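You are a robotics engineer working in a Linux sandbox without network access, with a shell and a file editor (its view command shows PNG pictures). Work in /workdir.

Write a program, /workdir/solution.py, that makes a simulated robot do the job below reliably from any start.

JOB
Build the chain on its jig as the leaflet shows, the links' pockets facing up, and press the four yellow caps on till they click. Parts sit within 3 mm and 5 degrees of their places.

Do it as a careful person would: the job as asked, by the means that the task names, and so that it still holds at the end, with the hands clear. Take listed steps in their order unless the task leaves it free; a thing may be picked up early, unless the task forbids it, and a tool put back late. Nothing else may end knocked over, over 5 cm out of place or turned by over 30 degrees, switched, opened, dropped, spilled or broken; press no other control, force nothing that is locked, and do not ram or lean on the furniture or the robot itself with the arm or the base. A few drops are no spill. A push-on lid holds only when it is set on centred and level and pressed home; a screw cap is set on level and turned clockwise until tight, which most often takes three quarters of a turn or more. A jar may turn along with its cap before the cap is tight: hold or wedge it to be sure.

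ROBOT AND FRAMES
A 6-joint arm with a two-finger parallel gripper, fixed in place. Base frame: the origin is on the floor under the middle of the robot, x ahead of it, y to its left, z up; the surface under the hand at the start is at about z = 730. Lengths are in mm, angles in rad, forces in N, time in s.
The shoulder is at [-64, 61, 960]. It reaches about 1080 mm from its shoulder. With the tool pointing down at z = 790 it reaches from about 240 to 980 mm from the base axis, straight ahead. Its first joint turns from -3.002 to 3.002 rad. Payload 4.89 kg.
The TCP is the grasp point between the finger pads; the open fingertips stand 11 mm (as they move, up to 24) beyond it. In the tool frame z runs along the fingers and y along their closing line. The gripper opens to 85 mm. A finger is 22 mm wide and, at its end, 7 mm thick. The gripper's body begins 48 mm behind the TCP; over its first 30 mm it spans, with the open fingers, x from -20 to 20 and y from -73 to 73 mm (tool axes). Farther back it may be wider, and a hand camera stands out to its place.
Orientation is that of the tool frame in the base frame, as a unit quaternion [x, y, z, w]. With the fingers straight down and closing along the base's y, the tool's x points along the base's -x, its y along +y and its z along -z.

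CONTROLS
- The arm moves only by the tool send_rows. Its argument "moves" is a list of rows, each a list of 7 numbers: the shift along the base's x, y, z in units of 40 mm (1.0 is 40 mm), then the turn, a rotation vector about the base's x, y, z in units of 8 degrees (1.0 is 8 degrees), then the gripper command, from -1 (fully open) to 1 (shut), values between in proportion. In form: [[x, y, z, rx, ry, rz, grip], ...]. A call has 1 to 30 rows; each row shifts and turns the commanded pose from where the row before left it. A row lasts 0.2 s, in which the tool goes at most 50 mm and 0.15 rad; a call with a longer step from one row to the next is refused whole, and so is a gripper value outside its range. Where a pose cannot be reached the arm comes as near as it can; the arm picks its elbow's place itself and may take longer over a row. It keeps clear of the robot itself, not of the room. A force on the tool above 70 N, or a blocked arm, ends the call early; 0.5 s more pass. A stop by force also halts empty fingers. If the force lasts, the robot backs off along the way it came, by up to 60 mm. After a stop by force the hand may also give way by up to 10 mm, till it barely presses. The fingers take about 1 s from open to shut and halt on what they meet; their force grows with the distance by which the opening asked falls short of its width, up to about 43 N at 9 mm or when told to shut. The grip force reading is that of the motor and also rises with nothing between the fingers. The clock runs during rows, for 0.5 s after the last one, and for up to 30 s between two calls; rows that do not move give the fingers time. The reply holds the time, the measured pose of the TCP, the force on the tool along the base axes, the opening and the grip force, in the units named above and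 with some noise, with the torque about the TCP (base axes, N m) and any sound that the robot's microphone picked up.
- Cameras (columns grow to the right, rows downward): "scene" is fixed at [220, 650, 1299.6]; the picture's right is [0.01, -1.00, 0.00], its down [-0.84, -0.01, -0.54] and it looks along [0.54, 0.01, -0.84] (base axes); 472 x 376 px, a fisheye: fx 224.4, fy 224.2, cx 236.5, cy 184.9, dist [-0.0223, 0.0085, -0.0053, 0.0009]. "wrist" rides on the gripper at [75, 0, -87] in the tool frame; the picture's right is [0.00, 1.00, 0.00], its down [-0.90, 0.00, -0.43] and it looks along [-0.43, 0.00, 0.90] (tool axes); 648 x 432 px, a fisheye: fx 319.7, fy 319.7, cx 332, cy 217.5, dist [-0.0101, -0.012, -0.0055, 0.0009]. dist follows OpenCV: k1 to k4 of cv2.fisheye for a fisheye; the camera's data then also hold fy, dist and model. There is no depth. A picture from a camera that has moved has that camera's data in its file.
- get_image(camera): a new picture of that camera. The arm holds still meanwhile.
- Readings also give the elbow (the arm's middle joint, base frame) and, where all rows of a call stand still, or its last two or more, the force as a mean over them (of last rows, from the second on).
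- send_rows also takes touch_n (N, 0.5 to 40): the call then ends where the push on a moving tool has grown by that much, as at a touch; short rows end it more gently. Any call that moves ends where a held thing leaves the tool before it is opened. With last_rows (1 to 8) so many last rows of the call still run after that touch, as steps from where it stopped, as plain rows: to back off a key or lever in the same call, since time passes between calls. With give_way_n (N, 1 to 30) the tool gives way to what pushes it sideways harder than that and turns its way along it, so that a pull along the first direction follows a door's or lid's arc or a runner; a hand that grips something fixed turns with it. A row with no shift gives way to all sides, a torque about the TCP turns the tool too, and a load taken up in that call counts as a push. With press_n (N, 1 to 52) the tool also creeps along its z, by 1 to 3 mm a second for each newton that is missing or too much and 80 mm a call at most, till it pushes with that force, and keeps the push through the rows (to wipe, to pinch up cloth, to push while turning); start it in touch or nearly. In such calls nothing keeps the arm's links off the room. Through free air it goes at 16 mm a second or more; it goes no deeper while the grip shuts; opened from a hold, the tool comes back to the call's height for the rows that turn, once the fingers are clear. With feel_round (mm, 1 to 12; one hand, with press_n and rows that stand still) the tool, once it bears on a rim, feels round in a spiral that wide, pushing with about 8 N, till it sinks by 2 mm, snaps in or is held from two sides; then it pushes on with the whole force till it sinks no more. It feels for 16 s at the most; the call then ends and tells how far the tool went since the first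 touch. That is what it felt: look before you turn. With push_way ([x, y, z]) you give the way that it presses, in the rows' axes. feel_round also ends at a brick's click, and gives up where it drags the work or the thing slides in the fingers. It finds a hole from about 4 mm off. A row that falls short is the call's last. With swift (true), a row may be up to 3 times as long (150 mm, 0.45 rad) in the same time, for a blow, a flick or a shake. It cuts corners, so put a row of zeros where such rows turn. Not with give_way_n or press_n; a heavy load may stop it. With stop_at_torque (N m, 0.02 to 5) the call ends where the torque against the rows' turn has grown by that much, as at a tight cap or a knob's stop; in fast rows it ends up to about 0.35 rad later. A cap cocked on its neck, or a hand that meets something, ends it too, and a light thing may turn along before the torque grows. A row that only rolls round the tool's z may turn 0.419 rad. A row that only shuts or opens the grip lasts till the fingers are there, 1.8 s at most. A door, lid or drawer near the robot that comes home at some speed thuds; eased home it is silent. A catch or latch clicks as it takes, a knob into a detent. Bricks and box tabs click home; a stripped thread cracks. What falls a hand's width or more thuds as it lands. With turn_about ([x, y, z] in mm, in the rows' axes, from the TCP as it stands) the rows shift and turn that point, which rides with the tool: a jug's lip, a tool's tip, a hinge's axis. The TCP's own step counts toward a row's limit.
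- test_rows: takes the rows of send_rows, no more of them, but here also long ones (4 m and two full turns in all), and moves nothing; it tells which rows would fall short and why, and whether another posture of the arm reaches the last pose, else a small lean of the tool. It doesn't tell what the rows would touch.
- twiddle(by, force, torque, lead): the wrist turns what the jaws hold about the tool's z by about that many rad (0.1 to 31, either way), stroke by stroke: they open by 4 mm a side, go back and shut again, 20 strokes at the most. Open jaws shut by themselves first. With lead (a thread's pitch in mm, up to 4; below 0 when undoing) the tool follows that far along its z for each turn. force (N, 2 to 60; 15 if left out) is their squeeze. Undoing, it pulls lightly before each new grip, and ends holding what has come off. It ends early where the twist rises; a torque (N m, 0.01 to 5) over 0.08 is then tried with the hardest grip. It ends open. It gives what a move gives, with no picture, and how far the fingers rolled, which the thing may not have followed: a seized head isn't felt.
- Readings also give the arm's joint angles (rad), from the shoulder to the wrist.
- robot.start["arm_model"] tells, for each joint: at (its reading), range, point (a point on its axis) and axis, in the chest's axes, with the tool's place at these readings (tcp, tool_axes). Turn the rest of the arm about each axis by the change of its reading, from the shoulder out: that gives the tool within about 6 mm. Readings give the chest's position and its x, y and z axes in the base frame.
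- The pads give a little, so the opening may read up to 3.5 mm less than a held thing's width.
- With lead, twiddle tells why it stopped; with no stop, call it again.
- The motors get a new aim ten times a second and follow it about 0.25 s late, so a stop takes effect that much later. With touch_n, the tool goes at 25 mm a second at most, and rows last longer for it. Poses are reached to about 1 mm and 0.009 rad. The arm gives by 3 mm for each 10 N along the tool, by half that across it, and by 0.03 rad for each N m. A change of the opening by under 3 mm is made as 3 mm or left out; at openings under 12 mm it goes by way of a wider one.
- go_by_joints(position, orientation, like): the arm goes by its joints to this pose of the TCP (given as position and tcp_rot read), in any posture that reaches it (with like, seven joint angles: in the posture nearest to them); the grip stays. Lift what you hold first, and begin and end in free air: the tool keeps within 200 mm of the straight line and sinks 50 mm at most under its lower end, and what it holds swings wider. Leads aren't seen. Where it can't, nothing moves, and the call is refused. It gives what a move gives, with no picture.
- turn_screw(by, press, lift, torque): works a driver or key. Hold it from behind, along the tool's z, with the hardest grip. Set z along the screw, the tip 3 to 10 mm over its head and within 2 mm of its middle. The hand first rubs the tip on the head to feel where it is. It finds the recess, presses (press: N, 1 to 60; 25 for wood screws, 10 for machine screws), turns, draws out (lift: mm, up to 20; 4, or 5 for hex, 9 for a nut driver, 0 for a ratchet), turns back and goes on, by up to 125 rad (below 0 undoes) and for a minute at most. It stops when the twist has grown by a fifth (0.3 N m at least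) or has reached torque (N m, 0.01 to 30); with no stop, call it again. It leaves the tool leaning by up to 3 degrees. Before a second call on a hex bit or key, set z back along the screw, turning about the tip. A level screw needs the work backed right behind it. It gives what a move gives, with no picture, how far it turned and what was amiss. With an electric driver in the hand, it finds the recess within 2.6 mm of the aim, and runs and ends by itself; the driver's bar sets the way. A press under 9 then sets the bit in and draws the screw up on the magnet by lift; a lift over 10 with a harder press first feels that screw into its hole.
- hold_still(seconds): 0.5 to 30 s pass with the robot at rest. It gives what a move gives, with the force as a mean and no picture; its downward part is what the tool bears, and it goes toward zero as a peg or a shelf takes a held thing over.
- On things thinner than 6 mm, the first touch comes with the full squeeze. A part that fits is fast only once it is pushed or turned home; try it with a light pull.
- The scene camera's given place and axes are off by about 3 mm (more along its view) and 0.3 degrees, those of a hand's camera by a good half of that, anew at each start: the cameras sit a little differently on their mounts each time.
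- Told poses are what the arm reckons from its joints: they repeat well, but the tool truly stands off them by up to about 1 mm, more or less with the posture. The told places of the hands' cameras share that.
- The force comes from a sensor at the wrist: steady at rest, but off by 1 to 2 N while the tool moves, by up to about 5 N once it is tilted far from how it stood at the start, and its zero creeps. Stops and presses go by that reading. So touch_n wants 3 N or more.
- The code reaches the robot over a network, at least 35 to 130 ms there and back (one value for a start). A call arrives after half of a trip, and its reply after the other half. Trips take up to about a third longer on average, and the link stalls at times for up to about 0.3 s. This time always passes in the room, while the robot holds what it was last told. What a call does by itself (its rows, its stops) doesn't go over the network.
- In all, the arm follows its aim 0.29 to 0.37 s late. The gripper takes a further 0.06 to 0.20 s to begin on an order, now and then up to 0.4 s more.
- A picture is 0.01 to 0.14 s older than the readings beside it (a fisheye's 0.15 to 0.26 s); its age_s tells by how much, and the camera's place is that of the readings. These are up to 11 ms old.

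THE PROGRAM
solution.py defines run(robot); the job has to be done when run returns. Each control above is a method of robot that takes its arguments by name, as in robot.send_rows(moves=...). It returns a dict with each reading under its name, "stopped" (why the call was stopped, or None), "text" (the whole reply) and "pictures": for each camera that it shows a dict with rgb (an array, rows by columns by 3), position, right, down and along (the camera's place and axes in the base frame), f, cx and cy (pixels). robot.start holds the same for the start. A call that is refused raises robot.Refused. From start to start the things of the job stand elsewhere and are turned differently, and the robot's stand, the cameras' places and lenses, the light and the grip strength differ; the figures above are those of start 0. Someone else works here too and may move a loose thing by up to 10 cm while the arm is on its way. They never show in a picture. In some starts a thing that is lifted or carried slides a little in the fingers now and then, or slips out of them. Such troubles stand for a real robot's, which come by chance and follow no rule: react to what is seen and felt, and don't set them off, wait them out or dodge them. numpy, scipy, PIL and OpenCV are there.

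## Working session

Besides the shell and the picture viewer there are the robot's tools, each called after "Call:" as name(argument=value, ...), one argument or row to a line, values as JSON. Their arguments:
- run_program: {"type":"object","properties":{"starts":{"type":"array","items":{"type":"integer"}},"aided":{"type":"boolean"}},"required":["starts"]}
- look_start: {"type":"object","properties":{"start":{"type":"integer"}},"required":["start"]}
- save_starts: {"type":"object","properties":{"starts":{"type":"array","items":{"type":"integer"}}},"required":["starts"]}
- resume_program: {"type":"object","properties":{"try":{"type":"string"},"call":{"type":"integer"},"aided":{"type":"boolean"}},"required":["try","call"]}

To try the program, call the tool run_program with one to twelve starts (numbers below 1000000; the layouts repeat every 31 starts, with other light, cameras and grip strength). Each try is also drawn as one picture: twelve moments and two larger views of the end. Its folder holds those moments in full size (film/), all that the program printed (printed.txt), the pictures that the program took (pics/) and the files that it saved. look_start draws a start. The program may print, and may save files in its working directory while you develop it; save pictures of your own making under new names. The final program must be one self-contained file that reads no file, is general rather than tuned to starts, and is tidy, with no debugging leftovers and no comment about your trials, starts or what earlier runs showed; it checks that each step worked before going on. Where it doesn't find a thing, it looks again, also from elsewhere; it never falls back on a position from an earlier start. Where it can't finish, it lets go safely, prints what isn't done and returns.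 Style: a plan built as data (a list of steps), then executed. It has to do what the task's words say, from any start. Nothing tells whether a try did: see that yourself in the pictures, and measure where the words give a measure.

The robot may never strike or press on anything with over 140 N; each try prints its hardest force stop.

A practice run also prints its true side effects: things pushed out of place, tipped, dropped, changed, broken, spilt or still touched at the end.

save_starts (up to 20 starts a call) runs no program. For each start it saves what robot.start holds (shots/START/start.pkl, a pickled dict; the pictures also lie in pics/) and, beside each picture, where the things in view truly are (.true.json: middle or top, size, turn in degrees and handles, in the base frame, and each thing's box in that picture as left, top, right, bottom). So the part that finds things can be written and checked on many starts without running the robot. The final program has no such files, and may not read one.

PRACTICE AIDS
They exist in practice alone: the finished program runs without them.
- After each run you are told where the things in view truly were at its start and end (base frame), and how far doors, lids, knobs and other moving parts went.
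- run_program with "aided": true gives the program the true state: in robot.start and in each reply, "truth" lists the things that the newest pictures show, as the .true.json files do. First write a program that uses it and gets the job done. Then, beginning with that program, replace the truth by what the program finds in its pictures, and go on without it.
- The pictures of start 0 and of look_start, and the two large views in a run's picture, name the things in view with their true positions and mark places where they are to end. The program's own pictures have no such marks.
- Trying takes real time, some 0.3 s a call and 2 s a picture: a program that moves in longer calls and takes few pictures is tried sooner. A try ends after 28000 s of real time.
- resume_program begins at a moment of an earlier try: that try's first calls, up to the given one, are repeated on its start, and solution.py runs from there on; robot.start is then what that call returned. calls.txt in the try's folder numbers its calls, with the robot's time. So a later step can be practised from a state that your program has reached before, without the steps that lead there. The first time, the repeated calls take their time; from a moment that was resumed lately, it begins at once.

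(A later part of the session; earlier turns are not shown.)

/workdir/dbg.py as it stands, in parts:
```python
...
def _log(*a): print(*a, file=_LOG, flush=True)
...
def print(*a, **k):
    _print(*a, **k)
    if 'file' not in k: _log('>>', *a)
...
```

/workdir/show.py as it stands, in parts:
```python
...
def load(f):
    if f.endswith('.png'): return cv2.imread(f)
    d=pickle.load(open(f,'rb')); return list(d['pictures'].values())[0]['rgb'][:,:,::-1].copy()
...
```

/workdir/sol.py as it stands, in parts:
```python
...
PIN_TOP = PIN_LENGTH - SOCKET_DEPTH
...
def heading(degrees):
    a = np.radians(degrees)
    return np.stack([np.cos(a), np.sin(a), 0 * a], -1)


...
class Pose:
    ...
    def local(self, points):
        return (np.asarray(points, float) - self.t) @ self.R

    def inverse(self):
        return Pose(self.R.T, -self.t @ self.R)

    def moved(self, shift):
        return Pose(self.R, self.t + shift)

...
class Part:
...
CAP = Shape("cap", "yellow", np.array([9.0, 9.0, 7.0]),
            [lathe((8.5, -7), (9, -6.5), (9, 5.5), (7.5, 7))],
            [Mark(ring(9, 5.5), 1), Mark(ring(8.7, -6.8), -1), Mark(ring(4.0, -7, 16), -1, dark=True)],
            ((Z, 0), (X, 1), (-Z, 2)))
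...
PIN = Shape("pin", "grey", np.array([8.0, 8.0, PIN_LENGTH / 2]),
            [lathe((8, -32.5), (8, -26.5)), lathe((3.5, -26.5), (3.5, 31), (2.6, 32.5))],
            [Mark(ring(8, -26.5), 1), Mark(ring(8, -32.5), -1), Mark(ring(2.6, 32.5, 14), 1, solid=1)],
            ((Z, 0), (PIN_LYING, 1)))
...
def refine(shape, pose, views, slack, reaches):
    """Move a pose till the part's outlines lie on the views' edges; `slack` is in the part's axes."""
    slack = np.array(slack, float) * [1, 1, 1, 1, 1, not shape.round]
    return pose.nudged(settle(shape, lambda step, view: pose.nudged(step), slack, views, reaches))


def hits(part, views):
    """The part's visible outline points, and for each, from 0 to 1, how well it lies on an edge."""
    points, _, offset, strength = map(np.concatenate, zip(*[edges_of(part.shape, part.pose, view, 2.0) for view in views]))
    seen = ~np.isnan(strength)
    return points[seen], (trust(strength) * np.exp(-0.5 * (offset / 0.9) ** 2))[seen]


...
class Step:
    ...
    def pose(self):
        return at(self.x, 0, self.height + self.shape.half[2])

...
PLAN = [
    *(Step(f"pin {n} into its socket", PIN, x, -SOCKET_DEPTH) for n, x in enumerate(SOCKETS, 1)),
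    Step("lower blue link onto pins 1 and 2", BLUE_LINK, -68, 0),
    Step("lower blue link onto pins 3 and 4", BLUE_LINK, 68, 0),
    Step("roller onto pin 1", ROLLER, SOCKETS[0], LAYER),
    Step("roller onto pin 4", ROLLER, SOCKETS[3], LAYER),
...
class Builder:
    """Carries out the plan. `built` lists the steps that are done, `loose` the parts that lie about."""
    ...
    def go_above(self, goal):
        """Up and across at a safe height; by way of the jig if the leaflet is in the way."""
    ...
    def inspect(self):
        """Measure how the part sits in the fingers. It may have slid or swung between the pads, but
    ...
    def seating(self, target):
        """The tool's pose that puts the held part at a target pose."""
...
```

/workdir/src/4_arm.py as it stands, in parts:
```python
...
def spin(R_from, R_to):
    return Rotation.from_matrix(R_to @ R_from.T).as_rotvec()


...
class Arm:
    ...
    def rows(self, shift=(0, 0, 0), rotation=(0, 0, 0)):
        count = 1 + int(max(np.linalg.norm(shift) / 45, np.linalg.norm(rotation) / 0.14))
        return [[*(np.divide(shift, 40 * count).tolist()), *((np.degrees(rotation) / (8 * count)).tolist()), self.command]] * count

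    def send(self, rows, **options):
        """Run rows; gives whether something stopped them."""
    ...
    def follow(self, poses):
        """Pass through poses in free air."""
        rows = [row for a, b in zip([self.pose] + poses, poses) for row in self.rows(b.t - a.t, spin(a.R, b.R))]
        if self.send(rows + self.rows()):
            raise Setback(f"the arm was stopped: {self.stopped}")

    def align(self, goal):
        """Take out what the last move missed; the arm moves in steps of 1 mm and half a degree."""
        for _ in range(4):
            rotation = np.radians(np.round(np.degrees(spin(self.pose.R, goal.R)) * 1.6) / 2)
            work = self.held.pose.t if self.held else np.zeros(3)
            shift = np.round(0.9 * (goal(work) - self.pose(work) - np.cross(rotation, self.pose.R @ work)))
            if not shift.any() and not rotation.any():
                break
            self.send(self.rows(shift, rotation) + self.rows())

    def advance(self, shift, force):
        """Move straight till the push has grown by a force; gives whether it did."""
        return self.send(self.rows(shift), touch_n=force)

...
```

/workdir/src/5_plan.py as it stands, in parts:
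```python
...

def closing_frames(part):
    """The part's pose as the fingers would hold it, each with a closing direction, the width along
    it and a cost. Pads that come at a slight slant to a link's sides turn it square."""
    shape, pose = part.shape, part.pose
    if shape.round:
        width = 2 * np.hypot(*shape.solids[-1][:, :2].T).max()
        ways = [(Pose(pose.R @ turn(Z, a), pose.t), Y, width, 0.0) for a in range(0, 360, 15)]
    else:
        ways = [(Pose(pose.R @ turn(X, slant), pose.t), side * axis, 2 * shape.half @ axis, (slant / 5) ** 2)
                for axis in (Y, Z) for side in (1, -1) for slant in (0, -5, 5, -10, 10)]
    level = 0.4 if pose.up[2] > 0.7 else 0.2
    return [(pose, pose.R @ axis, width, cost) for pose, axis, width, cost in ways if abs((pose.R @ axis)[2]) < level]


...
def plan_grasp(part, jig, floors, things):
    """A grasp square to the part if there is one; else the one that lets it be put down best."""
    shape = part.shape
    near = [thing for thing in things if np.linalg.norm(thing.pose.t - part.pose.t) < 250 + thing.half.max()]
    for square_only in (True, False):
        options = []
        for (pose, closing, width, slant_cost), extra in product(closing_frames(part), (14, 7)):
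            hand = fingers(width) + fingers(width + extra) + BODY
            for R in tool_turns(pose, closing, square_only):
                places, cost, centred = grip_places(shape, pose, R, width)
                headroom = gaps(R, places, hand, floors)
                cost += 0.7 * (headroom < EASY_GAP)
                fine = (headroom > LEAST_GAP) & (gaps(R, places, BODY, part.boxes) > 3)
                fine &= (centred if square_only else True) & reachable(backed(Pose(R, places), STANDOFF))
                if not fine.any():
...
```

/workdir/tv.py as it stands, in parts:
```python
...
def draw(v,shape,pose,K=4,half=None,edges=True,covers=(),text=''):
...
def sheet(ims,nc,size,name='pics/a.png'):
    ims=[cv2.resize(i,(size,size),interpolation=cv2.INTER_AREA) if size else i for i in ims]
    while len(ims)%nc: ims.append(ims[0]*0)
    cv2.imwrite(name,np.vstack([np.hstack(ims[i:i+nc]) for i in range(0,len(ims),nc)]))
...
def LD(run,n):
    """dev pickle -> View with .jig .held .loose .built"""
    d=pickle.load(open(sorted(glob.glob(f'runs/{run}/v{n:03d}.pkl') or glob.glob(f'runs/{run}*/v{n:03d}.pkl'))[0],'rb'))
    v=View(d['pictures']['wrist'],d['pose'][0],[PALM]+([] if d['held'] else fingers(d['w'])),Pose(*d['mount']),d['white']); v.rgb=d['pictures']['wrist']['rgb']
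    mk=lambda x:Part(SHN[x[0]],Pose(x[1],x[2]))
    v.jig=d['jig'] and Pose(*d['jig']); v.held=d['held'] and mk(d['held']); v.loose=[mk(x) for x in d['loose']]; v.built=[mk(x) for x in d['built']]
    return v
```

```bash
cd /workdir && cp -r src src_v3 && python3 - <<'E'
import re
p='src/4_arm.py'; s=open(p).read()
old=s[s.index("    def align(self, goal):"):s.index("    def advance(")]
new='''    def align(self, goal):
        """Take out what the last move missed, but for the height; the arm moves in steps of 1 mm and
        half a degree."""
        for _ in range(3):
            rotation = np.radians(np.round(np.degrees(spin(self.pose.R, goal.R)) * 1.3) / 2)
            work = self.held.pose.t if self.held else np.zeros(3)
            shift = np.round(0.85 * (goal(work) - self.pose(work) - np.cross(rotation, self.pose.R @ work))) * [1, 1, 0]
            if not shift.any() and not rotation.any():
                break
            self.send(self.rows(shift, rotation) + self.rows())

'''
s=s.replace(old,new); open(p,'w').write(s)
p='src/5_plan.py'; s=open(p).read()
s=s.replace('''def closing_frames(part):
    """The part's pose as the fingers would hold it, each with a closing direction, the width along
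    it and a cost. Pads that come at a slight slant to a link's sides turn it square."""''','''def closing_frames(part, square_only):
    """The part's pose as the fingers would hold it, each with a closing direction, the width along
    it and a cost. Pads that come at a slight slant to a link's sides turn it nearly square."""''')
s=s.replace("for slant in (0, -5, 5, -10, 10)]","for slant in ([0] if square_only else [0, -5, 5, -10, 10])]")
s=s.replace("product(closing_frames(part), (14, 7))","product(closing_frames(part, square_only), (14, 7))")
open(p,'w').write(s)
E
cat > x_funnel.py <<'E'


# ---- funnel experiment ----
_ins = Builder.insert
def _fun(s, step):
    k = PLAN.index(step)
    if k in (0, 3, 4, 6, 8, 11):
        arm, target = s.arm, s.target(step).pose
        entry = (0 if step.shape is PIN else PIN_TOP) - step.height
        beside = target.moved(np.copysign(75, s.jig.local(arm.pose.t)[1] + 50) * s.jig.R[:, 1])
        s.go_above(s.seating(beside)); s.inspect()
        hover = s.seating(target).moved((entry + 4) * Z)
        s.go_above(hover); arm.advance(hover.t - arm.pose.t, 8)
        def rel(): return target.local((arm.pose * arm.held.pose).t) - entry * Z
        for a, r in product((0, 90, 180, 270), (1.3, 2.3)):
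            goal = hover.moved(s.jig.R @ (r * heading(a)))
            arm.follow([goal]); arm.align(goal); p0 = rel()
            hit = arm.advance(-(p0[2] + 4) * Z, 6); p1 = rel(); msg = f"FUN {step.shape.name}{step.x:.0f} a{a} r{r} at {p0[:2]} 6N {hit} z{p1[2]:.1f}"
            if hit and p1[2] > -3:
                if (a // 90 + k) % 2:
                    hit = arm.advance(-(p1[2] + 5) * Z, 14); p1 = rel(); msg += f" | 14N {hit} {p1}"
                if hit and p1[2] > -3 and step.shape is not CAP:
                    arm.send(arm.rows() * 6, press_n=6, give_way_n=1); msg += f" | give {rel()}"
            _log(msg)
            arm.follow([Pose(arm.pose.R, np.r_[arm.pose.t[:2], hover.t[2]])])
    _ins(s, step)
Builder.insert = _fun
PLAN[12:] = []
E
./build.sh dbg.py x_funnel.py
```

```text
(no output)
```

Call:
run_program(
  starts=[8,10,14],
)

```text
start 8: the program ran to its end; ended at 848 s after 546 calls; force stops 0; side effects: none; picture: runs/015_start8/film.png
truly, at the start (base frame, mm): chain pin middle [339.0, 664.0, 775.0], turned -45.0 degrees; chain pin middle [300.0, 703.0, 775.0], turned -45.0 degrees; chain pin middle [621.0, 381.0, 775.0], turned -45.0 degrees; chain pin middle [660.0, 342.0, 775.0], turned -45.0 degrees; blue link middle [359.0, 776.0, 750.0], turned 59.0 degrees; blue link middle [870.0, 424.0, 750.0], turned 52.0 degrees; blue link middle [704.0, 622.0, 750.0], turned -163.0 degrees; blue link middle [635.0, 522.0, 750.0], turned 29.0 degrees; red link middle [284.0, 870.0, 750.0], turned 27.0 degrees; bronze roller middle [227.0, 687.0, 738.0], turned -156.0 degrees; bronze roller middle [635.0, 297.0, 744.0], turned -146.0 degrees; pin cap middle [858.0, 319.0, 737.0], turned -151.0 degrees; pin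 cap middle [589.0, 690.0, 749.0], turned -69.0 degrees; pin cap middle [462.0, 760.0, 749.0], turned 66.0 degrees
truly, at the end (base frame, mm): chain pin middle [522.0, 516.0, 791.0], turned -157.0 degrees; chain pin middle [474.0, 565.0, 791.0], turned -105.0 degrees; chain pin middle [569.0, 468.0, 791.0], turned -107.0 degrees; blue link middle [450.0, 589.0, 806.0], turned -135.0 degrees; blue link middle [545.0, 492.0, 806.0], turned 45.0 degrees; blue link middle [546.0, 492.0, 774.0], turned 45.0 degrees; blue link middle [450.0, 589.0, 774.0], turned -135.0 degrees; red link middle [498.0, 541.0, 790.0], turned -135.0 degrees; bronze roller middle [569.0, 468.0, 790.0], turned 99.0 degrees; pin cap middle [788.0, 354.0, 749.0], turned -144.0 degrees; pin cap middle [858.0, 319.0, 737.0], turned -151.0 degrees; pin cap middle [426.0, 613.0, 821.0], turned -157.0 degrees; pin cap middle [462.0, 760.0, 749.0], turned 66.0 degrees; chain jig middle [498.0, 540.0, 754.0], turned -45.0 degrees; chain kit board middle [565.0, 608.0, 740.0], turned -45.0 degrees; leaflet middle [752.0, 795.0, 863.0], turned -45.0 degrees
pin 3 into its socket: the pin slipped out of the fingers

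start 10: the program ran to its end; ended at 974 s after 594 calls; force stops 0; side effects: none; picture: runs/015_start10/film.png
truly, at the start (base frame, mm): chain pin middle [374.0, 699.0, 775.0], turned -45.0 degrees; chain pin middle [335.0, 738.0, 775.0], turned -45.0 degrees; chain pin middle [657.0, 417.0, 775.0], turned -45.0 degrees; chain pin middle [696.0, 378.0, 775.0], turned -45.0 degrees; blue link middle [387.0, 926.0, 750.0], turned -141.0 degrees; blue link middle [815.0, 377.0, 750.0], turned 159.0 degrees; blue link middle [677.0, 581.0, 750.0], turned -26.0 degrees; blue link middle [767.0, 520.0, 750.0], turned -100.0 degrees; red link middle [321.0, 864.0, 750.0], turned -111.0 degrees; bronze roller middle [388.0, 583.0, 738.0], turned -148.0 degrees; bronze roller middle [620.0, 371.0, 738.0], turned 17.0 degrees; pin cap middle [404.0, 764.0, 749.0], turned -105.0 degrees; pin cap middle [541.0, 767.0, 749.0], turned 22.0 degrees; chain jig middle [533.0, 576.0, 754.0], turned -45.0 degrees; chain kit board middle [600.0, 643.0, 740.0], turned -45.0 degrees
truly, at the end (base frame, mm): chain pin middle [509.0, 600.0, 791.0], turned -165.0 degrees; chain pin middle [557.0, 552.0, 791.0], turned -150.0 degrees; chain pin middle [605.0, 503.0, 791.0], turned -105.0 degrees; blue link middle [581.0, 527.0, 806.0], turned -135.0 degrees; blue link middle [486.0, 624.0, 806.0], turned 44.0 degrees; blue link middle [486.0, 624.0, 774.0], turned -135.0 degrees; blue link middle [581.0, 528.0, 774.0], turned -135.0 degrees; red link middle [533.0, 576.0, 790.0], turned -135.0 degrees; bronze roller middle [462.0, 648.0, 790.0], turned 120.0 degrees; bronze roller middle [605.0, 504.0, 790.0], turned -73.0 degrees; pin cap middle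 [901.0, 484.0, 749.0], turned 40.0 degrees; pin cap middle [875.0, 530.0, 749.0], turned -17.0 degrees; pin cap middle [462.0, 648.0, 821.0], turned 153.0 degrees; pin cap middle [497.0, 853.0, 749.0], turned 13.0 degrees; chain jig middle [533.0, 576.0, 754.0], turned -45.0 degrees; chain kit board middle [600.0, 643.0, 740.0], turned -45.0 degrees
cap onto pin 1: the fingers missed the cap

start 14: the program ran to its end; ended at 1206 s after 696 calls; force stops 0; side effects: none; picture: runs/015_start14/film.png
truly, at the start (base frame, mm): chain pin middle [339.0, 664.0, 775.0], turned -45.0 degrees; chain pin middle [300.0, 703.0, 775.0], turned -45.0 degrees; chain pin middle [622.0, 381.0, 775.0], turned -45.0 degrees; chain pin middle [660.0, 342.0, 775.0], turned -45.0 degrees; blue link middle [389.0, 764.0, 750.0], turned 34.0 degrees; blue link middle [902.0, 404.0, 750.0], turned -152.0 degrees; blue link middle [508.0, 692.0, 750.0], turned -60.0 degrees; blue link middle [574.0, 618.0, 750.0], turned 140.0 degrees; red link middle [376.0, 904.0, 750.0], turned -42.0 degrees; bronze roller middle [262.0, 602.0, 738.0], turned -19.0 degrees; bronze roller middle [678.0, 243.0, 738.0], turned 146.0 degrees; pin cap middle [744.0, 461.0, 749.0], turned -78.0 degrees; pin cap middle [834.0, 482.0, 749.0], turned 159.0 degrees; pin cap middle [554.0, 761.0, 749.0], turned -14.0 degrees; pin cap middle [647.0, 661.0, 749.0], turned -118.0 degrees
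truly, at the end (base frame, mm): chain pin middle [569.0, 468.0, 791.0], turned 30.0 degrees; chain pin middle [473.0, 565.0, 791.0], turned -90.0 degrees; chain pin middle [522.0, 517.0, 791.0], turned -106.0 degrees; blue link middle [449.0, 589.0, 806.0], turned -136.0 degrees; blue link middle [545.0, 493.0, 806.0], turned 45.0 degrees; blue link middle [546.0, 492.0, 774.0], turned -135.0 degrees; blue link middle [450.0, 589.0, 774.0], turned 45.0 degrees; red link middle [497.0, 541.0, 790.0], turned -135.0 degrees; bronze roller middle [426.0, 613.0, 790.0], turned -123.0 degrees; bronze roller middle [570.0, 468.0, 790.0], turned 56.0 degrees; pin cap middle [744.0, 461.0, 749.0], turned -78.0 degrees; pin cap middle [834.0, 482.0, 749.0], turned 159.0 degrees; pin cap middle [554.0, 761.0, 749.0], turned -14.0 degrees; pin cap middle [426.0, 613.0, 821.0], turned 154.0 degrees; chain jig middle [498.0, 540.0, 754.0], turned -45.0 degrees; chain kit board middle [565.0, 607.0, 740.0], turned -45.0 degrees
pin 3 into its socket: the pin can't be made out in the fingers
pin 3 into its socket: the pin can't be made out in the fingers
pin 4 into its socket: the pin can't be made out in the fingers
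pin 4 into its socket: the pin can't be made out in the fingers
```

```bash
cd /workdir; for s in 8 10 14; do echo "== $s"; grep '^FUN' runs/015_start$s/log.txt | sed 's/FUN //; s/  */ /g' | cut -c1-150; done
```

```text
== 8
pin-102 a0 r1.3 at [1.2 0.6] 6N False z-3.9
pin-102 a0 r2.3 at [ 2. -0.2] 6N False z-3.7
pin-102 a90 r1.3 at [0.2 1.8] 6N True z0.8 | 14N False [0. 2. 0.7]
pin-102 a90 r2.3 at [-0.1 1.8] 6N True z1.1 | 14N False [-0.2 1.9 0.7]
pin-102 a180 r1.3 at [-1.3 -0.6] 6N True z0.8 | give [-1.3 -0.5 0.8]
pin-102 a180 r2.3 at [-2.1 0.3] 6N True z1.0 | give [-2.5 0.4 1. ]
pin-102 a270 r1.3 at [ 0.4 -0.8] 6N False z-3.7
pin-102 a270 r2.3 at [-0.2 -1.7] 6N False z-3.4
pin102 a0 r1.3 at [1.5 0.4] 6N False z-4.4
pin102 a0 r2.3 at [ 2.4 -0.2] 6N True z1.1 | 14N False [2.3 0.1 1. ]
pin102 a90 r1.3 at [-0.4 1.1] 6N True z-0.2 | give [ 0.5 1.1 -6.9]
pin102 a90 r2.3 at [-0.2 2.3] 6N True z1.2 | give [0.1 2.3 1.1]
pin102 a180 r1.3 at [-1.1 -0.4] 6N True z1.0 | 14N False [-0.8 -0.3 0.8]
pin102 a180 r2.3 at [-1.9 -0.2] 6N True z0.8 | 14N False [-1.8 0.1 0.7]
pin102 a270 r1.3 at [-0. -0.9] 6N False z-4.0
pin102 a270 r2.3 at [-0.3 -2. ] 6N True z0.9 | give [-0.4 -1.5 0.7]
blue link-68 a0 r1.3 at [1.5 0.3] 6N True z-0.1 | give [ 1.9 0.8 -0.7]
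blue link-68 a0 r2.3 at [ 1.8 -0.3] 6N True z-0.4 | give [ 1.1 0.3 -0.8]
blue link-68 a90 r1.3 at [-0.3 0.9] 6N False z-3.6
blue link-68 a90 r2.3 at [0.2 2. ] 6N True z0.3 | 14N False [ 0.1 3.2 -0.1]
blue link-68 a180 r1.3 at [-1.4 -0.5] 6N False z-3.5
blue link-68 a180 r2.3 at [-2.3 0. ] 6N True z0.4 | give [-2. 0.1 0. ]
blue link-68 a270 r1.3 at [-0.4 -0.9] 6N False z-4.3
blue link-68 a270 r2.3 at [-0.3 -2. ] 6N True z0.3 | 14N False [-0.1 -1.1 -0.4]
roller-102 a0 r1.3 at [0.9 0.1] 6N False z-4.3
roller-102 a0 r2.3 at [ 1.9 -0.1] 6N False z-4.0
roller-102 a90 r1.3 at [-0.1 1.8] 6N False z-3.8
roller-102 a90 r2.3 at [0.2 1.3] 6N False z-4.7
roller-102 a180 r1.3 at [-1.4 0.4] 6N False z-3.6
roller-102 a180 r2.3 at [-2.4 -0.1] 6N True z-0.2 | give [-2.2 0.7 -0.4]
roller-102 a270 r1.3 at [ 0.1 -2. ] 6N False z-3.8
roller-102 a270 r2.3 at [-0.1 -1.9] 6N False z-3.1
red link0 a0 r1.3 at [ 1.1 -0.1] 6N False z-3.9
red link0 a0 r2.3 at [2.5 0.4] 6N True z-0.1 | give [ 2.4 0.8 -0.3]
red link0 a90 r1.3 at [-0.1 0.7] 6N False z-3.7
red link0 a90 r2.3 at [-0. 3.] 6N True z-0.1 | 14N False [ 0.3 3.4 -0.4]
red link0 a180 r1.3 at [-1.3 0.1] 6N True z-0.1 | give [-0.8 0.4 -0.5]
red link0 a180 r2.3 at [-2.4 0.5] 6N True z-0.3 | give [-2.3 0.5 -0.6]
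red link0 a270 r1.3 at [-0.2 -1.8] 6N True z-0.3 | 14N False [-0.1 -1.3 -0.5]
red link0 a270 r2.3 at [-0.4 -2.2] 6N True z0.0 | 14N False [-0.2 -2. -0.4]
cap-102 a0 r1.3 at [ 1. -0.4] 6N False z-3.5
cap-102 a0 r2.3 at [ 1.8 -0.2] 6N False z-3.2
cap-102 a90 r1.3 at [0.2 1.2] 6N False z-3.5
cap-102 a90 r2.3 at [0. 2.7] 6N False z-2.8
cap-102 a180 r1.3 at [-1.5 -0.5] 6N False z-2.4
cap-102 a180 r2.3 at [-1.8 -0.1] 6N False z-3.0
cap-102 a270 r1.3 at [ 0.2 -1.1] 6N False z-4.2
cap-102 a270 r2.3 at [ 0.5 -2.4] 6N False z-3.4
== 10
pin-102 a0 r1.3 at [ 1.5 -0.3] 6N False z-3.9
pin-102 a0 r2.3 at [1.9 0.3] 6N True z-0.1 | give [ 1.1 0. -6.7]
pin-102 a90 r1.3 at [-0.8 0.8] 6N True z0.2 | 14N False [-0.2 0.5 -5.5]
pin-102 a90 r2.3 at [-0.2 1.9] 6N True z0.7 | 14N False [-0.1 2.4 0.6]
pin-102 a180 r1.3 at [-0.9 0.2] 6N True z-0.1 | give [-0.2 -0.2 -7.3]
pin-102 a180 r2.3 at [-2.2 0.3] 6N True z0.6 | give [-2.3 0.6 0.6]
pin-102 a270 r1.3 at [-0. -1.5] 6N False z-4.0
pin-102 a270 r2.3 at [ 0.4 -2.2] 6N True z0.8 | 14N False [ 0.3 -2. 0.7]
pin102 a0 r1.3 at [1. 0.2] 6N False z-4.0
pin102 a0 r2.3 at [ 2. -0.4] 6N True z1.8 | 14N True [2.3 0.8 1.7] | give [2.3 0.7 1.7]
pin102 a90 r1.3 at [0.4 1.6] 6N True z1.7 | give [0.5 2. 1.6]
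pin102 a90 r2.3 at [-0.4 2.4] 6N True z1.4 | give [-0.4 2.7 1.3]
pin102 a180 r1.3 at [-1.2 0.3] 6N True z0.8 | 14N False [-0.7 0.7 -5.3]
pin102 a180 r2.3 at [-1.7 -0. ] 6N True z1.5 | 14N False [-1.6 0.2 1.3]
pin102 a270 r1.3 at [-0.3 -1.2] 6N False z-4.2
pin102 a270 r2.3 at [ 0.1 -2.1] 6N True z1.6 | give [ 0. -2. 1.4]
blue link-68 a0 r1.3 at [1. 0.1] 6N False z-4.0
blue link-68 a0 r2.3 at [2.2 0.5] 6N True z-0.1 | give [ 2. 0.3 -0.1]
blue link-68 a90 r1.3 at [0.5 1.2] 6N False z-4.3
blue link-68 a90 r2.3 at [0.5 2.1] 6N True z0.1 | 14N False [ 0.7 2.9 -0.3]
blue link-68 a180 r1.3 at [-1.4 0.2] 6N False z-3.3
blue link-68 a180 r2.3 at [-2.4 0. ] 6N True z0.1 | give [-2.1 0.6 -0.2]
blue link-68 a270 r1.3 at [ 0.3 -1.4] 6N True z0.1 | 14N False [ 0.6 -0.3 -0.4]
blue link-68 a270 r2.3 at [-0.1 -2.6] 6N True z0.3 | 14N False [-0. -1.6 -0.2]
roller-102 a0 r1.3 at [1. 0.] 6N False z-4.5
roller-102 a0 r2.3 at [ 2.1 -0.4] 6N False z-4.9
roller-102 a90 r1.3 at [0.4 1.3] 6N False z-3.6
roller-102 a90 r2.3 at [-0.6 2.1] 6N False z-3.6
roller-102 a180 r1.3 at [-1. 0.3] 6N False z-3.5
roller-102 a180 r2.3 at [-2.7 -0.3] 6N True z0.2 | give [-2.8 0.2 0.1]
roller-102 a270 r1.3 at [ 0.1 -1.4] 6N False z-4.2
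roller-102 a270 r2.3 at [-0.2 -2.2] 6N False z-4.6
red link0 a0 r1.3 at [1.5 0.9] 6N False z-4.0
red link0 a0 r2.3 at [2.4 0.7] 6N True z0.2 | give [ 2.4 1.3 -0. ]
red link0 a90 r1.3 at [-0.1 1.2] 6N False z-3.6
red link0 a90 r2.3 at [-0.4 2.6] 6N True z0.1 | 14N False [ 0.8 3.2 -0.5]
red link0 a180 r1.3 at [-1.3 0.2] 6N False z-3.9
red link0 a180 r2.3 at [-2.4 0. ] 6N True z0.3 | give [-2.4 0.4 -0. ]
red link0 a270 r1.3 at [-0.1 -1.3] 6N False z-3.4
red link0 a270 r2.3 at [ 0. -3.] 6N True z0.2 | 14N False [ 0.3 -2.9 -0.2]
cap-102 a0 r1.3 at [1.9 0.1] 6N False z-4.7
cap-102 a0 r2.3 at [ 2.6 -0.1] 6N False z-4.4
cap-102 a90 r1.3 at [-0.4 0.9] 6N False z-3.5
cap-102 a90 r2.3 at [0.2 2.8] 6N True z-0.7
cap-102 a180 r1.3 at [-0.6 0.2] 6N False z-4.3
cap-102 a180 r2.3 at [-2.6 -0.1] 6N True z0.4 | 14N False [-2.3 0.7 0.2]
cap-102 a270 r1.3 at [ 0.1 -0.9] 6N False z-4.4
cap-102 a270 r2.3 at [ 0.5 -2.5] 6N True z-0.3
== 14
pin-102 a0 r1.3 at [1.1 0.2] 6N False z-3.1
pin-102 a0 r2.3 at [ 2.6 -0. ] 6N True z2.0 | give [ 2.8 -0.2 1.9]
pin-102 a90 r1.3 at [0.1 1.5] 6N True z2.0 | 14N True [-0. 1.7 2. ] | give [-0. 1.9 1.9]
pin-102 a90 r2.3 at [0.3 2.1] 6N True z1.9 | 14N True [0.2 2.4 1.9] | give [0.2 2.6 1.8]
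pin-102 a180 r1.3 at [-1.2 -0.3] 6N True z1.9 | give [-1.3 -0. 1.8]
pin-102 a180 r2.3 at [-2.3 -0.5] 6N True z2.0 | give [-2.3 -0.3 2. ]
pin-102 a270 r1.3 at [ 0. -1.8] 6N True z1.9 | 14N False [-0.1 -1.1 1.7]
pin-102 a270 r2.3 at [-0. -2.] 6N True z1.9 | 14N False [-0.1 -2.5 1.8]
pin102 a0 r1.3 at [ 1.4 -0.1] 6N False z-4.2
pin102 a0 r2.3 at [2.2 0.5] 6N False z-3.5
pin102 a90 r1.3 at [-0.3 1.2] 6N True z0.8 | give [ 0.2 0.8 -6.2]
pin102 a90 r2.3 at [0.7 2. ] 6N True z1.6 | give [0.9 2.3 1.5]
pin102 a180 r1.3 at [-1.2 -0.2] 6N True z1.5 | 14N False [-1.1 0.1 1.4]
pin102 a180 r2.3 at [-1.8 -0.1] 6N True z1.4 | 14N False [-2. -0. 1.3]
pin102 a270 r1.3 at [ 0.3 -1.2] 6N False z-4.8
pin102 a270 r2.3 at [-0.4 -2. ] 6N True z1.5 | give [-0.4 -1.7 1.4]
pin102 a0 r1.3 at [ 0.7 -0. ] 6N False z-3.6
pin102 a0 r2.3 at [2.4 0. ] 6N True z1.3 | 14N False [2.6 0.4 1.2]
pin102 a90 r1.3 at [-0.5 1.4] 6N True z0.8 | give [ 0.1 1. -6.7]
pin102 a90 r2.3 at [0.3 2.7] 6N True z1.4 | give [0.4 3. 1.3]
pin102 a180 r1.3 at [-1.4 -0.5] 6N False z-3.4
pin102 a180 r2.3 at [-1.8 -0. ] 6N True z1.3 | 14N False [-1.9 -0.1 1.1]
pin102 a270 r1.3 at [ 0.2 -2. ] 6N True z1.4 | give [-0.1 -0.7 -5.7]
pin102 a270 r2.3 at [ 0.1 -2.5] 6N True z1.5 | give [ 0.3 -2.4 1.2]
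blue link-68 a0 r1.3 at [ 1.3 -0.1] 6N False z-4.0
blue link-68 a0 r2.3 at [2.2 0.3] 6N True z-0.0 | give [ 2.6 0.3 -0.3]
blue link-68 a90 r1.3 at [0.2 1.7] 6N True z-0.3 | 14N False [ 0. 2.1 -0.7]
blue link-68 a90 r2.3 at [0.2 1.9] 6N True z0.2 | 14N False [ 0.3 2.6 -0.2]
blue link-68 a180 r1.3 at [-1.8 -0.1] 6N True z0.1 | give [-1.4 0.5 -0. ]
blue link-68 a180 r2.3 at [-2.6 -0.3] 6N True z-0.1 | give [-2.5 0.2 -0.2]
blue link-68 a270 r1.3 at [-0.1 -1.8] 6N True z-0.1 | 14N False [ 0.2 -1.1 -0.6]
blue link-68 a270 r2.3 at [ 0.1 -2.6] 6N True z-0.2 | 14N False [ 0.4 -1.7 -0.3]
roller-102 a0 r1.3 at [0.7 0. ] 6N False z-3.5
roller-102 a0 r2.3 at [2.6 0.3] 6N False z-3.3
roller-102 a90 r1.3 at [-0. 0.7] 6N False z-4.1
roller-102 a90 r2.3 at [-0. 2.8] 6N True z0.2 | 14N False [0.4 3.7 0.1]
roller-102 a180 r1.3 at [-1.3 0. ] 6N False z-3.9
roller-102 a180 r2.3 at [-2.2 -0.5] 6N True z0.2 | give [-2.3 0.5 0.1]
roller-102 a270 r1.3 at [-0.2 -1.1] 6N False z-3.9
roller-102 a270 r2.3 at [-0.6 -2.4] 6N False z-3.7
red link0 a0 r1.3 at [1.3 0. ] 6N False z-3.1
red link0 a0 r2.3 at [ 2.5 -0.4] 6N True z-0.0 | give [ 3.1 0.5 -0.2]
red link0 a90 r1.3 at [0. 0.7] 6N False z-3.8
red link0 a90 r2.3 at [0.3 2.4] 6N True z-0.2 | 14N False [ 0.8 2.7 -0.4]
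red link0 a180 r1.3 at [-0.9 0.2] 6N True z-0.2 | give [-0.8 1.2 -0.6]
red link0 a180 r2.3 at [-2.7 0. ] 6N True z-0.4 | give [-2.1 0.6 -0.5]
red link0 a270 r1.3 at [-0.1 -1.8] 6N True z-0.4 | 14N False [ 0.2 -1.1 -0.7]
red link0 a270 r2.3 at [-0.2 -2.3] 6N True z-0.1 | 14N False [ 0.4 -1.7 -0.6]
cap-102 a0 r1.3 at [ 1.4 -0.7] 6N False z-4.3
cap-102 a0 r2.3 at [ 2.3 -0.2] 6N False z-4.1
cap-102 a90 r1.3 at [-0.4 1.6] 6N True z-0.7
cap-102 a90 r2.3 at [0.6 2.3] 6N False z-4.6
cap-102 a180 r1.3 at [-1. 0.5] 6N False z-3.5
cap-102 a180 r2.3 at [-2.3 0.5] 6N True z-0.5 | 14N False [-1.4 0.6 -5.2]
cap-102 a270 r1.3 at [-0.2 -1. ] 6N False z-3.8
cap-102 a270 r2.3 at [-0.2 -2.9] 6N False z-4.3
```

```bash
cd /workdir && grep -n -B8 "can't be made out" runs/015_start14/log.txt | cut -c1-200 | grep 'pic\|pick\|>>'; grep '= inspect' runs/015_start14/log.txt | cut -c1-80; grep -B14 -A3 'missed the cap' runs/015_start10/log.txt | cut -c1-200
```

```text
148-  = pick [-0.4  0.  28. ] pitch 0.0 roll 0.0
150-      c117 pic v021
151:>> pin 3 into its socket: the pin can't be made out in the fingers
184-  = pick [ 0.2  0.  27.5] pitch -0.0 roll -0.0
186-      c143 pic v028
187:>> pin 3 into its socket: the pin can't be made out in the fingers
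304-      c231 pic v042
305:>> pin 4 into its socket: the pin can't be made out in the fingers
344-  = pick [ 0.4 -0.  28.5] pitch -0.0 roll -0.0
346-      c261 pic v051
347:>> pin 4 into its socket: the pin can't be made out in the fingers
  = inspect sup 0.51 [-0.2  0.1 27.5] pitch 0.2 roll 0.0 
  = inspect sup 0.54 [-0.4  0.1 27.7] pitch 0.1 roll 0.0 
  = inspect sup 0.57 [-0.8  0.2 27.9] pitch 0.1 roll 0.1 
  = inspect sup 0.45 [-1.   0.1 27.6] pitch -0.0 roll 0.1 
  = inspect sup 0.48 [-0.8 -0.  27.7] pitch 0.3 roll 0.0 
  = inspect sup 0.51 [-0.7  0.1 28.1] pitch -0.0 roll 0.1 
  = inspect sup 0.52 [-0.7  0.1 28.2] pitch 0.0 roll 0.2 
  = inspect sup 0.82 [-0.9 -0.  17.2] pitch 0.2 roll 0.0 
  = inspect sup 0.82 [-1.  -0.  17.4] pitch 0.4 roll 0.0 
  = inspect sup 0.81 [-1.   0.  17.9] pitch 0.5 roll -0.0 
  = inspect sup 0.68 [-0.8 -0.1 17.5] pitch 0.1 roll -0.0 
  = inspect sup 0.65 [-0.9 -0.1 17.7] pitch 0.2 roll -0.0 
  = inspect sup 0.70 [-0.9 -0.  17.2] pitch 0.5 roll 0.0 
  = inspect sup 0.83 [-0.7 -0.  16.9] pitch 0.1 roll 0.0 
  = inspect sup 0.83 [-0.8 -0.  17.1] pitch 0.3 roll 0.0 
  = inspect sup 0.82 [-0.7 -0.  17.6] pitch 0.2 roll 0.0 
  = inspect sup 0.82 [-0.5  0.  17.7] pitch 0.3 roll -0.0 
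  = inspect sup 0.67 [ 0.6 -0.1 19.5] pitch 0.1 roll -0.0 
  = inspect sup 0.66 [ 0.5 -0.1 19.8] pitch 0.1 roll -0.0 
  work_on ===== cap onto pin 1 real 838
  measure cap[-129.   141.9  -17. ]T0
      c512 t857 n5 d[ 52.8 137.5 -19.6]  -> [-60.5 144.9  95.1] w84.8 F[0.3, -0.3, 0.3] 
      c513 pic v067
      c514 t859 n5 d[-98.5  85.1   3.6]  -> [-190.4  135.7   98.7] w84.8 F[0.4, -0.8, 0.0] 
      c515 pic v068
  = measure True cap[-129.   140.7  -17. ]T0
  pick pitch 0 roll 4 open 32 tool [-129.   140.7    1.9] held [ 0.  -0.  18.9] pitch -0.0 roll 0.0 rest None
      c516 t861 n3 d[ 46.9 -40.  -10.6]  -> [-129.   140.2   87.4] w84.8 F[-0.5, 0.3, -0.3] 
      c517 t863 n2 d[0. 0. 0.]  -> [-128.8  140.4   87.7] w32.4 F[-0.2, 0.0, -0.1] mean force: [-0.16, -0.03, -0.14]
      c518 t866 n2 d[  0.1   0.4 -50.8] {'touch_n': 8} -> [-128.7  140.4   37. ] w32.4 F[-0.2, 0.0, 0.1] 
      c519 t868 n1 d[  0.    0.4 -35.1] {'touch_n': 6} -> [-129.1  141.1    2.1] w32.4 F[-0.1, -0.1, 0.3] 
      c520 t869 n2 d[0. 0. 0.]  -> [-129.1  141.1    2.1] w0.0 F[0.3, -0.5, 0.7] mean force: [0.06, -0.19, 0.35]
      c521 t871 n2 d[0. 0. 0.]  -> [-129.1  141.1    2.1] w32.0 F[-0.1, -0.1, 0.4] mean force: [0.03, -0.2, 0.33]
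>> cap onto pin 1: the fingers missed the cap
      c522 t872 n4 d[ 0.   0.  98.1]  -> [-129.6  140.8  100.3] w32.0 F[0.0, -0.2, 0.1] 
      c523 t874 n2 d[0. 0. 0.]  -> [-129.6  140.8  100.1] w85.2 F[-0.1, 0.0, 0.1] mean force: [-0.02, 0.01, -0.03]
      c524 t875 n2 d[0. 0. 0.]  -> [-129.6  140.8  100.1] w85.2 F[-0.1, 0.0, 0.1] mean force: [-0.01, 0.01, -0.05]
```

```bash
cd /workdir && for s in 8 10 14; do echo "== $s"; grep 'find_the_jig' runs/015_start$s/log.txt; n=$(grep -n '= pick' runs/015_start$s/log.txt | head -1 | cut -d: -f1); sed -n "$((n-9)),$((n+20))p" runs/015_start$s/log.txt | grep -v 'pic v' | cut -c1-150; done; python3 - <<'E'
import json,glob
t=json.load(open(glob.glob('shots/14/pics/*scene*.true.json')[0] if glob.glob('shots/14/pics/*scene*.true.json') else glob.glob('shots/14/**/*.true.json',recursive=True)[0]))
print(json.dumps(t)[:900])
E
```

```text
== 8
  = find_the_jig [497.3 541.1 766. ] yaw -45.13 mount [ 0.2  0.1 -0.7] white [np.float32(-5.0), np.float32(-4.0)]
      c25 t53 n5 d[-130.4    8.7    1.1]  -> [-262.3  -52.9  121.1] w85.2 F[0.0, 0.0, 0.1] 
  = measure True pin[-199.8  -25.3    9.6]T1
  pick pitch 1 roll -34 open 21 tool [-199.5  -25.6   37.5] held [ 0.   0.  27.9] pitch 0.0 roll -0.0 rest None
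      c27 t55 n4 d[ 63.7 -25.6 -32.9]  -> [-199.3  -25.8   88.2] w85.2 F[-0.4, -0.1, 0.1] 
      c28 t57 n2 d[0. 0. 0.]  -> [-199.3  -25.8   88.2] w21.1 F[-0.2, -0.3, 0.1] mean force: [-0.38, -0.04, 0.03]
      c29 t58 n1 d[  0.   -0.1 -15.7] {'touch_n': 8} -> [-199.2  -25.9   72.2] w21.1 F[-0.3, -0.1, 0.3] 
      c30 t60 n1 d[ -0.    0.4 -34.7] {'touch_n': 6} -> [-199.3  -25.4   37.7] w21.1 F[-0.5, 0.3, 0.3] 
      c31 t62 n2 d[0. 0. 0.]  -> [-199.3  -25.4   37.6] w6.8 F[-0.5, 0.2, 0.5] mean force: [-0.4, 0.24, 0.49]
  = pick [-0.1  0.  28.1] pitch 0.0 roll -0.0
      c32 t67 n24 d[139.7   1.9 100. ]  -> [-101.3   75.3  137.9] w6.8 F[-0.3, 0.1, -0.1] 
  = inspect sup 0.64 [ 0.1  0.1 28.2] pitch 0.0 roll 0.0 
      c34 t69 n3 d[-53.9 -52.8  -0.2]  -> [-102.1   -0.   137.9] w6.8 F[0.2, 0.2, -0.1] 
      c35 t73 n2 d[  0.1  -0.2 -73.2] {'touch_n': 8} -> [-101.9    0.    64.4] w6.8 F[0.0, 0.2, 0.2] 
      c36 t74 n2 d[ 0.9 -1.1  0.3]  -> [-100.6    0.5   64.2] w6.8 F[-0.2, 0.2, 0.0] 
      c37 t75 n1 d[ 0.   0.  -7.5] {'touch_n': 6} -> [-100.6    0.3   56.8] w6.8 F[-0.3, 0.0, -0.4] 
FUN pin-102 a0 r1.3 at [1.2 0.6] 6N False z-3.9
      c38 t76 n2 d[0.  0.  7.9]  -> [-100.7    0.2   65.5] w6.8 F[0.0, 0.1, -0.5] 
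      c39 t77 n2 d[ 0.6 -1.1 -0.8]  -> [-99.8  -0.3  64.2] w6.8 F[0.3, 0.2, -0.3] 
      c40 t78 n1 d[ 0.   0.  -7.5] {'touch_n': 6} -> [-99.8  -0.5  57. ] w6.8 F[-2.2, 2.8, 0.7] 
FUN pin-102 a0 r2.3 at [ 2.  -0.2] 6N False z-3.7
      c41 t79 n2 d[0.  0.  7.7]  -> [-99.2  -0.5  64.8] w6.8 F[-0.3, 0.2, -0.8] 
      c42 t80 n2 d[-0.6  3.1 -0.1]  -> [-101.6    1.7   64.5] w6.8 F[-0.3, -0.2, -0.3] 
      c43 t81 n1 d[ 0.   0.  -7.8] {'touch_n': 6} -> [-101.8    2.    61.5] w6.8 F[-0.2, 0.1, 0.4] stopped in row 1: TOUCH
      c44 t82 n1 d[ 0.   0.  -5.8] {'touch_n': 14} -> [-101.9    1.7   61.4] w6.8 F[-0.6, -1.4, 11.9] 
FUN pin-102 a90 r1.3 at [0.2 1.8] 6N True z0.8 | 14N False [0.  2.  0.7]
      c45 t83 n2 d[0.  0.  3.3]  -> [-101.8    2.1   61.4] w6.8 F[-0.9, -0.7, 6.2] 
      c46 t84 n2 d[0.1 0.1 3.3]  -> [-101.7    1.4   62.2] w6.8 F[-0.1, 0.0, -0.6] 
      c47 t85 n2 d[1. 1. 0.]  -> [-102.2    3.    62.5] w6.8 F[-0.1, 0.2, -0.2] 
== 10
  = find_the_jig [533. 575. 766.] yaw -45.13 mount [-0.6 -1.1  0.5] white [np.float32(10.0), np.float32(1.0)]
      c23 t49 n5 d[-105.1   76.     0. ]  -> [132.7 -15.9 120.5] w85.2 F[0.0, -0.1, 0.2] 
  = measure True pin[200.  -24.5   9.8]T1
  pick pitch 1 roll 24 open 21 tool [200.2 -24.9  37.8] held [ 0.  -0.  27.9] pitch -0.0 roll -0.0 rest None
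      c25 t52 n8 d[ 41.1 -54.7 -31.7]  -> [199.9 -25.2  88.5] w85.2 F[-0.3, 0.2, 0.0] 
      c26 t54 n2 d[0. 0. 0.]  -> [199.7 -25.2  88.6] w20.4 F[0.0, -0.3, -0.1] mean force: [-0.09, -0.12, -0.06]
      c27 t55 n1 d[  0.4  -0.7 -15.8] {'touch_n': 8} -> [200.8 -25.4  73.1] w20.4 F[-0.6, 0.0, 0.6] 
      c28 t57 n1 d[ -0.    0.7 -35.3] {'touch_n': 6} -> [200.2 -24.7  37.9] w20.4 F[-0.1, -0.5, 0.2] 
      c29 t59 n2 d[0. 0. 0.]  -> [200.1 -24.6  38. ] w6.8 F[-0.1, -0.4, 0.4] mean force: [-0.16, -0.34, 0.47]
  = pick [-0.1 -0.  28.1] pitch -0.0 roll -0.0
      c30 t62 n15 d[-142.6  284.5   99.6]  -> [-101.9   73.8  137.1] w6.8 F[0.0, -0.2, -0.1] 
  = inspect sup 0.66 [-0.1 -0.1 28.7] pitch 0.6 roll 0.1 
      c32 t64 n3 d[-52.2 -52.1   1.1]  -> [-101.4    0.4  138.9] w6.8 F[-0.3, -0.3, -0.4] 
      c33 t68 n2 d[ -0.5   0.1 -73.7] {'touch_n': 8} -> [-102.1    0.3   64.7] w6.8 F[-0.3, 0.2, -0.2] 
      c34 t69 n2 d[ 1.  -1.3  0.5]  -> [-100.3   -0.3   65.5] w6.8 F[-0.1, -0.2, -0.3] 
      c35 t70 n1 d[ 0.   0.  -8.3] {'touch_n': 6} -> [-100.6   -0.3   57.3] w6.8 F[-0.8, 1.1, -0.1] 
FUN pin-102 a0 r1.3 at [ 1.5 -0.3] 6N False z-3.9
      c36 t71 n2 d[0.  0.  7.9]  -> [-100.2   -0.5   65. ] w6.8 F[-0.2, -0.4, -0.1] 
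      c37 t72 n2 d[ 0.9 -0.1  0.2]  -> [-99.9   0.3  64.8] w6.8 F[-0.3, -0.4, -0.4] 
      c38 t73 n1 d[ 0.   0.  -7.6] {'touch_n': 6} -> [-100.8    0.4   61.1] w6.8 F[-0.6, 0.4, 0.4] stopped in row 1: TOUCH
      c39 t75 n6 d[0. 0. 0.] {'press_n': 6, 'give_way_n': 1} -> [-100.7    0.1   54.5] w6.8 F[-0.7, 0.0, 0.4] mean force: [-1.15, 0.37, 1.69]
FUN pin-102 a0 r2.3 at [1.9 0.3] 6N True z-0.1 | give [ 1.1  0.  -6.7]
      c40 t76 n2 d[ 0.   0.  10.7]  -> [-100.5    0.1   65.6] w6.8 F[0.0, -0.3, -0.6] 
      c41 t77 n2 d[ 0.   1.9 -0.4]  -> [-102.3    1.8   64.3] w6.8 F[0.1, -0.2, 0.3] 
      c42 t78 n2 d[ 0. -1.  0.]  -> [-100.9    1.6   64.2] w6.8 F[0.0, -0.1, -0.6] 
      c43 t80 n2 d[-1.  0.  0.]  -> [-101.5    0.6   64.4] w6.8 F[-0.2, -0.2, -0.4] 
      c44 t81 n2 d[0. 1. 0.]  -> [-102.5    1.1   65.3] w6.8 F[0.1, -0.1, -0.7] 
      c45 t82 n1 d[ 0.   0.  -8.1] {'touch_n': 6} -> [-101.9    0.8   61.4] w6.8 F[-0.1, -0.4, -0.3] stopped in row 1: TOUCH
      c46 t83 n1 d[ 0.   0.  -5.2] {'touch_n': 14} -> [-101.9    0.8   55.7] w6.8 F[0.1, -1.0, -0.5] 
== 14
  = find_the_jig [497.6 540.7 766. ] yaw -45.08 mount [-0.  -1.3 -1.5] white [np.float32(-1.0), np.float32(-7.0)]
  = measure True pin[-199.6  -25.7   10.3]T1
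  pick pitch 1 roll -19 open 21 tool [-199.3  -25.8   38.3] held [-0.  -0.  27.9] pitch -0.0 roll 0.0 rest None
      c25 t54 n4 d[ 65.8 -24.9 -32.4]  -> [-198.9  -25.7   88.1] w85.3 F[-0.3, 0.1, -0.2] 
      c26 t56 n2 d[0. 0. 0.]  -> [-199.1  -25.8   88.1] w20.4 F[-0.1, 0.2, -0.1] mean force: [-0.18, 0.1, -0.01]
      c27 t57 n1 d[ -0.   -0.3 -14.9] {'touch_n': 8} -> [-197.9  -26.2   72.9] w20.4 F[0.0, 0.0, 0.0] 
      c28 t58 n2 d[0. 1. 0.]  -> [-198.4  -25.4   73. ] w20.4 F[-0.1, -0.2, 0.1] 
      c29 t59 n2 d[-1.  0.  0.]  -> [-199.4  -25.8   73. ] w20.4 F[-0.1, 0.3, -0.5] 
      c30 t61 n1 d[  0.1  -0.1 -34.8] {'touch_n': 6} -> [-199.3  -26.    38. ] w20.4 F[-0.4, 0.5, -0.4] 
      c31 t63 n2 d[0. 0. 0.]  -> [-199.2  -26.    38.1] w7.1 F[-0.2, 0.2, 0.1] mean force: [-0.52, 0.36, -0.04]
  = pick [-0.2 -0.  27.7] pitch -0.0 roll 0.0
      c32 t68 n21 d[140.1   2.6  99.1]  -> [-102.3   75.8  137.8] w7.1 F[-0.5, 0.1, -0.7] 
  = inspect sup 0.51 [-0.2  0.1 27.5] pitch 0.2 roll 0.0 
      c34 t70 n3 d[-53.6 -53.7  -0.8]  -> [-102.5   -0.   136.8] w7.1 F[-0.5, 0.3, -0.5] 
      c35 t73 n2 d[  0.2  -0.3 -72.8] {'touch_n': 8} -> [-101.9   -0.7   63.7] w7.1 F[0.0, 0.6, -0.1] 
      c36 t74 n2 d[ 1.1 -0.3  0.3]  -> [-100.9    0.    63.8] w7.1 F[-0.4, 0.6, -0.4] 
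      c37 t76 n1 d[ 0.   0.  -7.8] {'touch_n': 6} -> [-101.     0.3   56.9] w7.1 F[-1.1, 0.7, -0.1] 
FUN pin-102 a0 r1.3 at [1.1 0.2] 6N False z-3.1
      c38 t77 n2 d[0.  0.  7.1]  -> [-100.8   -0.    63.1] w7.1 F[0.2, 0.1, -0.7] 
      c39 t78 n2 d[ 0.6 -0.8  0.9]  -> [-100.3    0.7   64.2] w7.1 F[-0.3, -0.6, -1.0] 
      c40 t79 n2 d[ 0. -1.  0.]  -> [-99.8  -0.1  64.2] w7.1 F[-0.4, 0.2, -0.9] 
      c41 t80 n1 d[ 0.   0.  -8.2] {'touch_n': 6} -> [-99.6  -0.1  62. ] w7.1 F[-0.2, 0.5, 0.0] stopped in row 1: TOUCH
      c42 t82 n6 d[0. 0. 0.] {'press_n': 6, 'give_way_n': 1} -> [-99.5  -0.4  61.9] w7.1 F[-0.4, 1.4, 5.9] mean force: [-0.69, 0.64, 5.56]
FUN pin-102 a0 r2.3 at [ 2.6 -0. ] 6N True z2.0 | give [ 2.8 -0.2  1.9]
      c43 t83 n2 d[0.  0.  2.1]  -> [-99.5  -0.4  62. ] w7.1 F[-0.1, 0.7, 0.2] 
      c44 t84 n2 d[-0.8  3.   2. ]  -> [-101.6    0.8   62.9] w7.1 F[-0.1, -0.1, -0.4] 
      c45 t85 n2 d[0. 1. 0.]  -> [-102.     1.6   62.8] w7.1 F[-0.2, 0.1, -0.2] 
      c46 t86 n1 d[ 0.   0.  -6.8] {'touch_n': 6} -> [-102.2    1.6   62. ] w7.1 F[0.1, 0.5, 0.2] stopped in row 1: TOUCH
      c47 t88 n1 d[ 0.  0. -7.] {'touch_n': 14} -> [-102.2    1.7   62. ] w7.1 F[0.3, 0.0, 0.4] stopped in row 1: TOUCH
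      c48 t89 n6 d[0. 0. 0.] {'press_n': 6, 'give_way_n': 1} -> [-102.2    1.9   61.9] w7.1 F[-1.0, -1.0, 6.0] mean force: [-0.8, -0.55, 5.38]
{"time_s": 0.0, "things": [{"name": "chain pin", "centre": [339.0, 664.0, 775.0], "size": [16.0, 16.0, 65.0], "yaw": -45.0, "tilt": 0, "foot_top_z": [742.0, 807.0]}, {"name": "chain pin", "centre": [300.0, 703.0, 775.0], "size": [16.0, 16.0, 65.0], "yaw": -45.0, "tilt": 0, "foot_top_z": [742.0, 807.0]}, {"name": "chain pin", "centre": [622.0, 381.0, 775.0], "size": [16.0, 16.0, 65.0], "yaw": -45.0, "tilt": 0, "foot_top_z": [742.0, 807.0], "box": [283, 51, 293, 67]}, {"name": "chain pin", "centre": [660.0, 342.0, 775.0], "size": [16.0, 16.0, 65.0], "yaw": -45.0, "tilt": 0, "foot_top_z": [742.0, 807.0], "box": [289, 41, 300, 57]}, {"name": "blue link", "centre": [389.0, 764.0, 750.0], "size": [32.0, 100.0, 16.0], "yaw": 34.0, "tilt": 0, "foot_top_z": [742.0, 758.0], "box": [158, 144, 193, 181]}, {"name": "blue link", "centre": [902.0, 404.0, 750.0], "size": [32.0, 100.0, 16.0], "yaw": -152
```

```bash
cd /workdir && cat > t_h2.py <<'E'
from tv import *
import sys
ims=[]
for run,n in [('015_start14',21),('015_start14',28),('015_start14',42),('015_start14',51)]:
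    v=LD(run,n); p=v.tool*v.held.pose
    q=refine(PIN,p,[v],(1.0, 0.6, 0.6, 0.3, 0.5, 0.5), (4, 2, 2))
    pts,f=hits(Part(PIN,q),[v]); head=np.hypot(pts[:,0],pts[:,1])>5
    print(run,n,(v.tool.inverse()*q).t,f[head].mean(),head.sum(),f[~head].mean(),(~head).sum())
    ims.append(draw(v,PIN,q,K=3,half=85))
sheet(ims,2,None)
E
python3 t_h2.py
```

```text
015_start14 21 [-1.22278312  0.03125275 27.91396912] 0.6814716818958709 26 0.47574262842175463 37
015_start14 28 [-0.65044563  0.04938015 27.47264634] 0.6843899943592154 26 0.45023908245396826 37
015_start14 42 [-0.78941747  0.03613406 27.69486659] 0.7917033507915795 26 0.474619599212172 37
015_start14 51 [-0.69640272  0.16236589 28.33746889] 0.7322237365048784 26 0.46595613884225817 37
```

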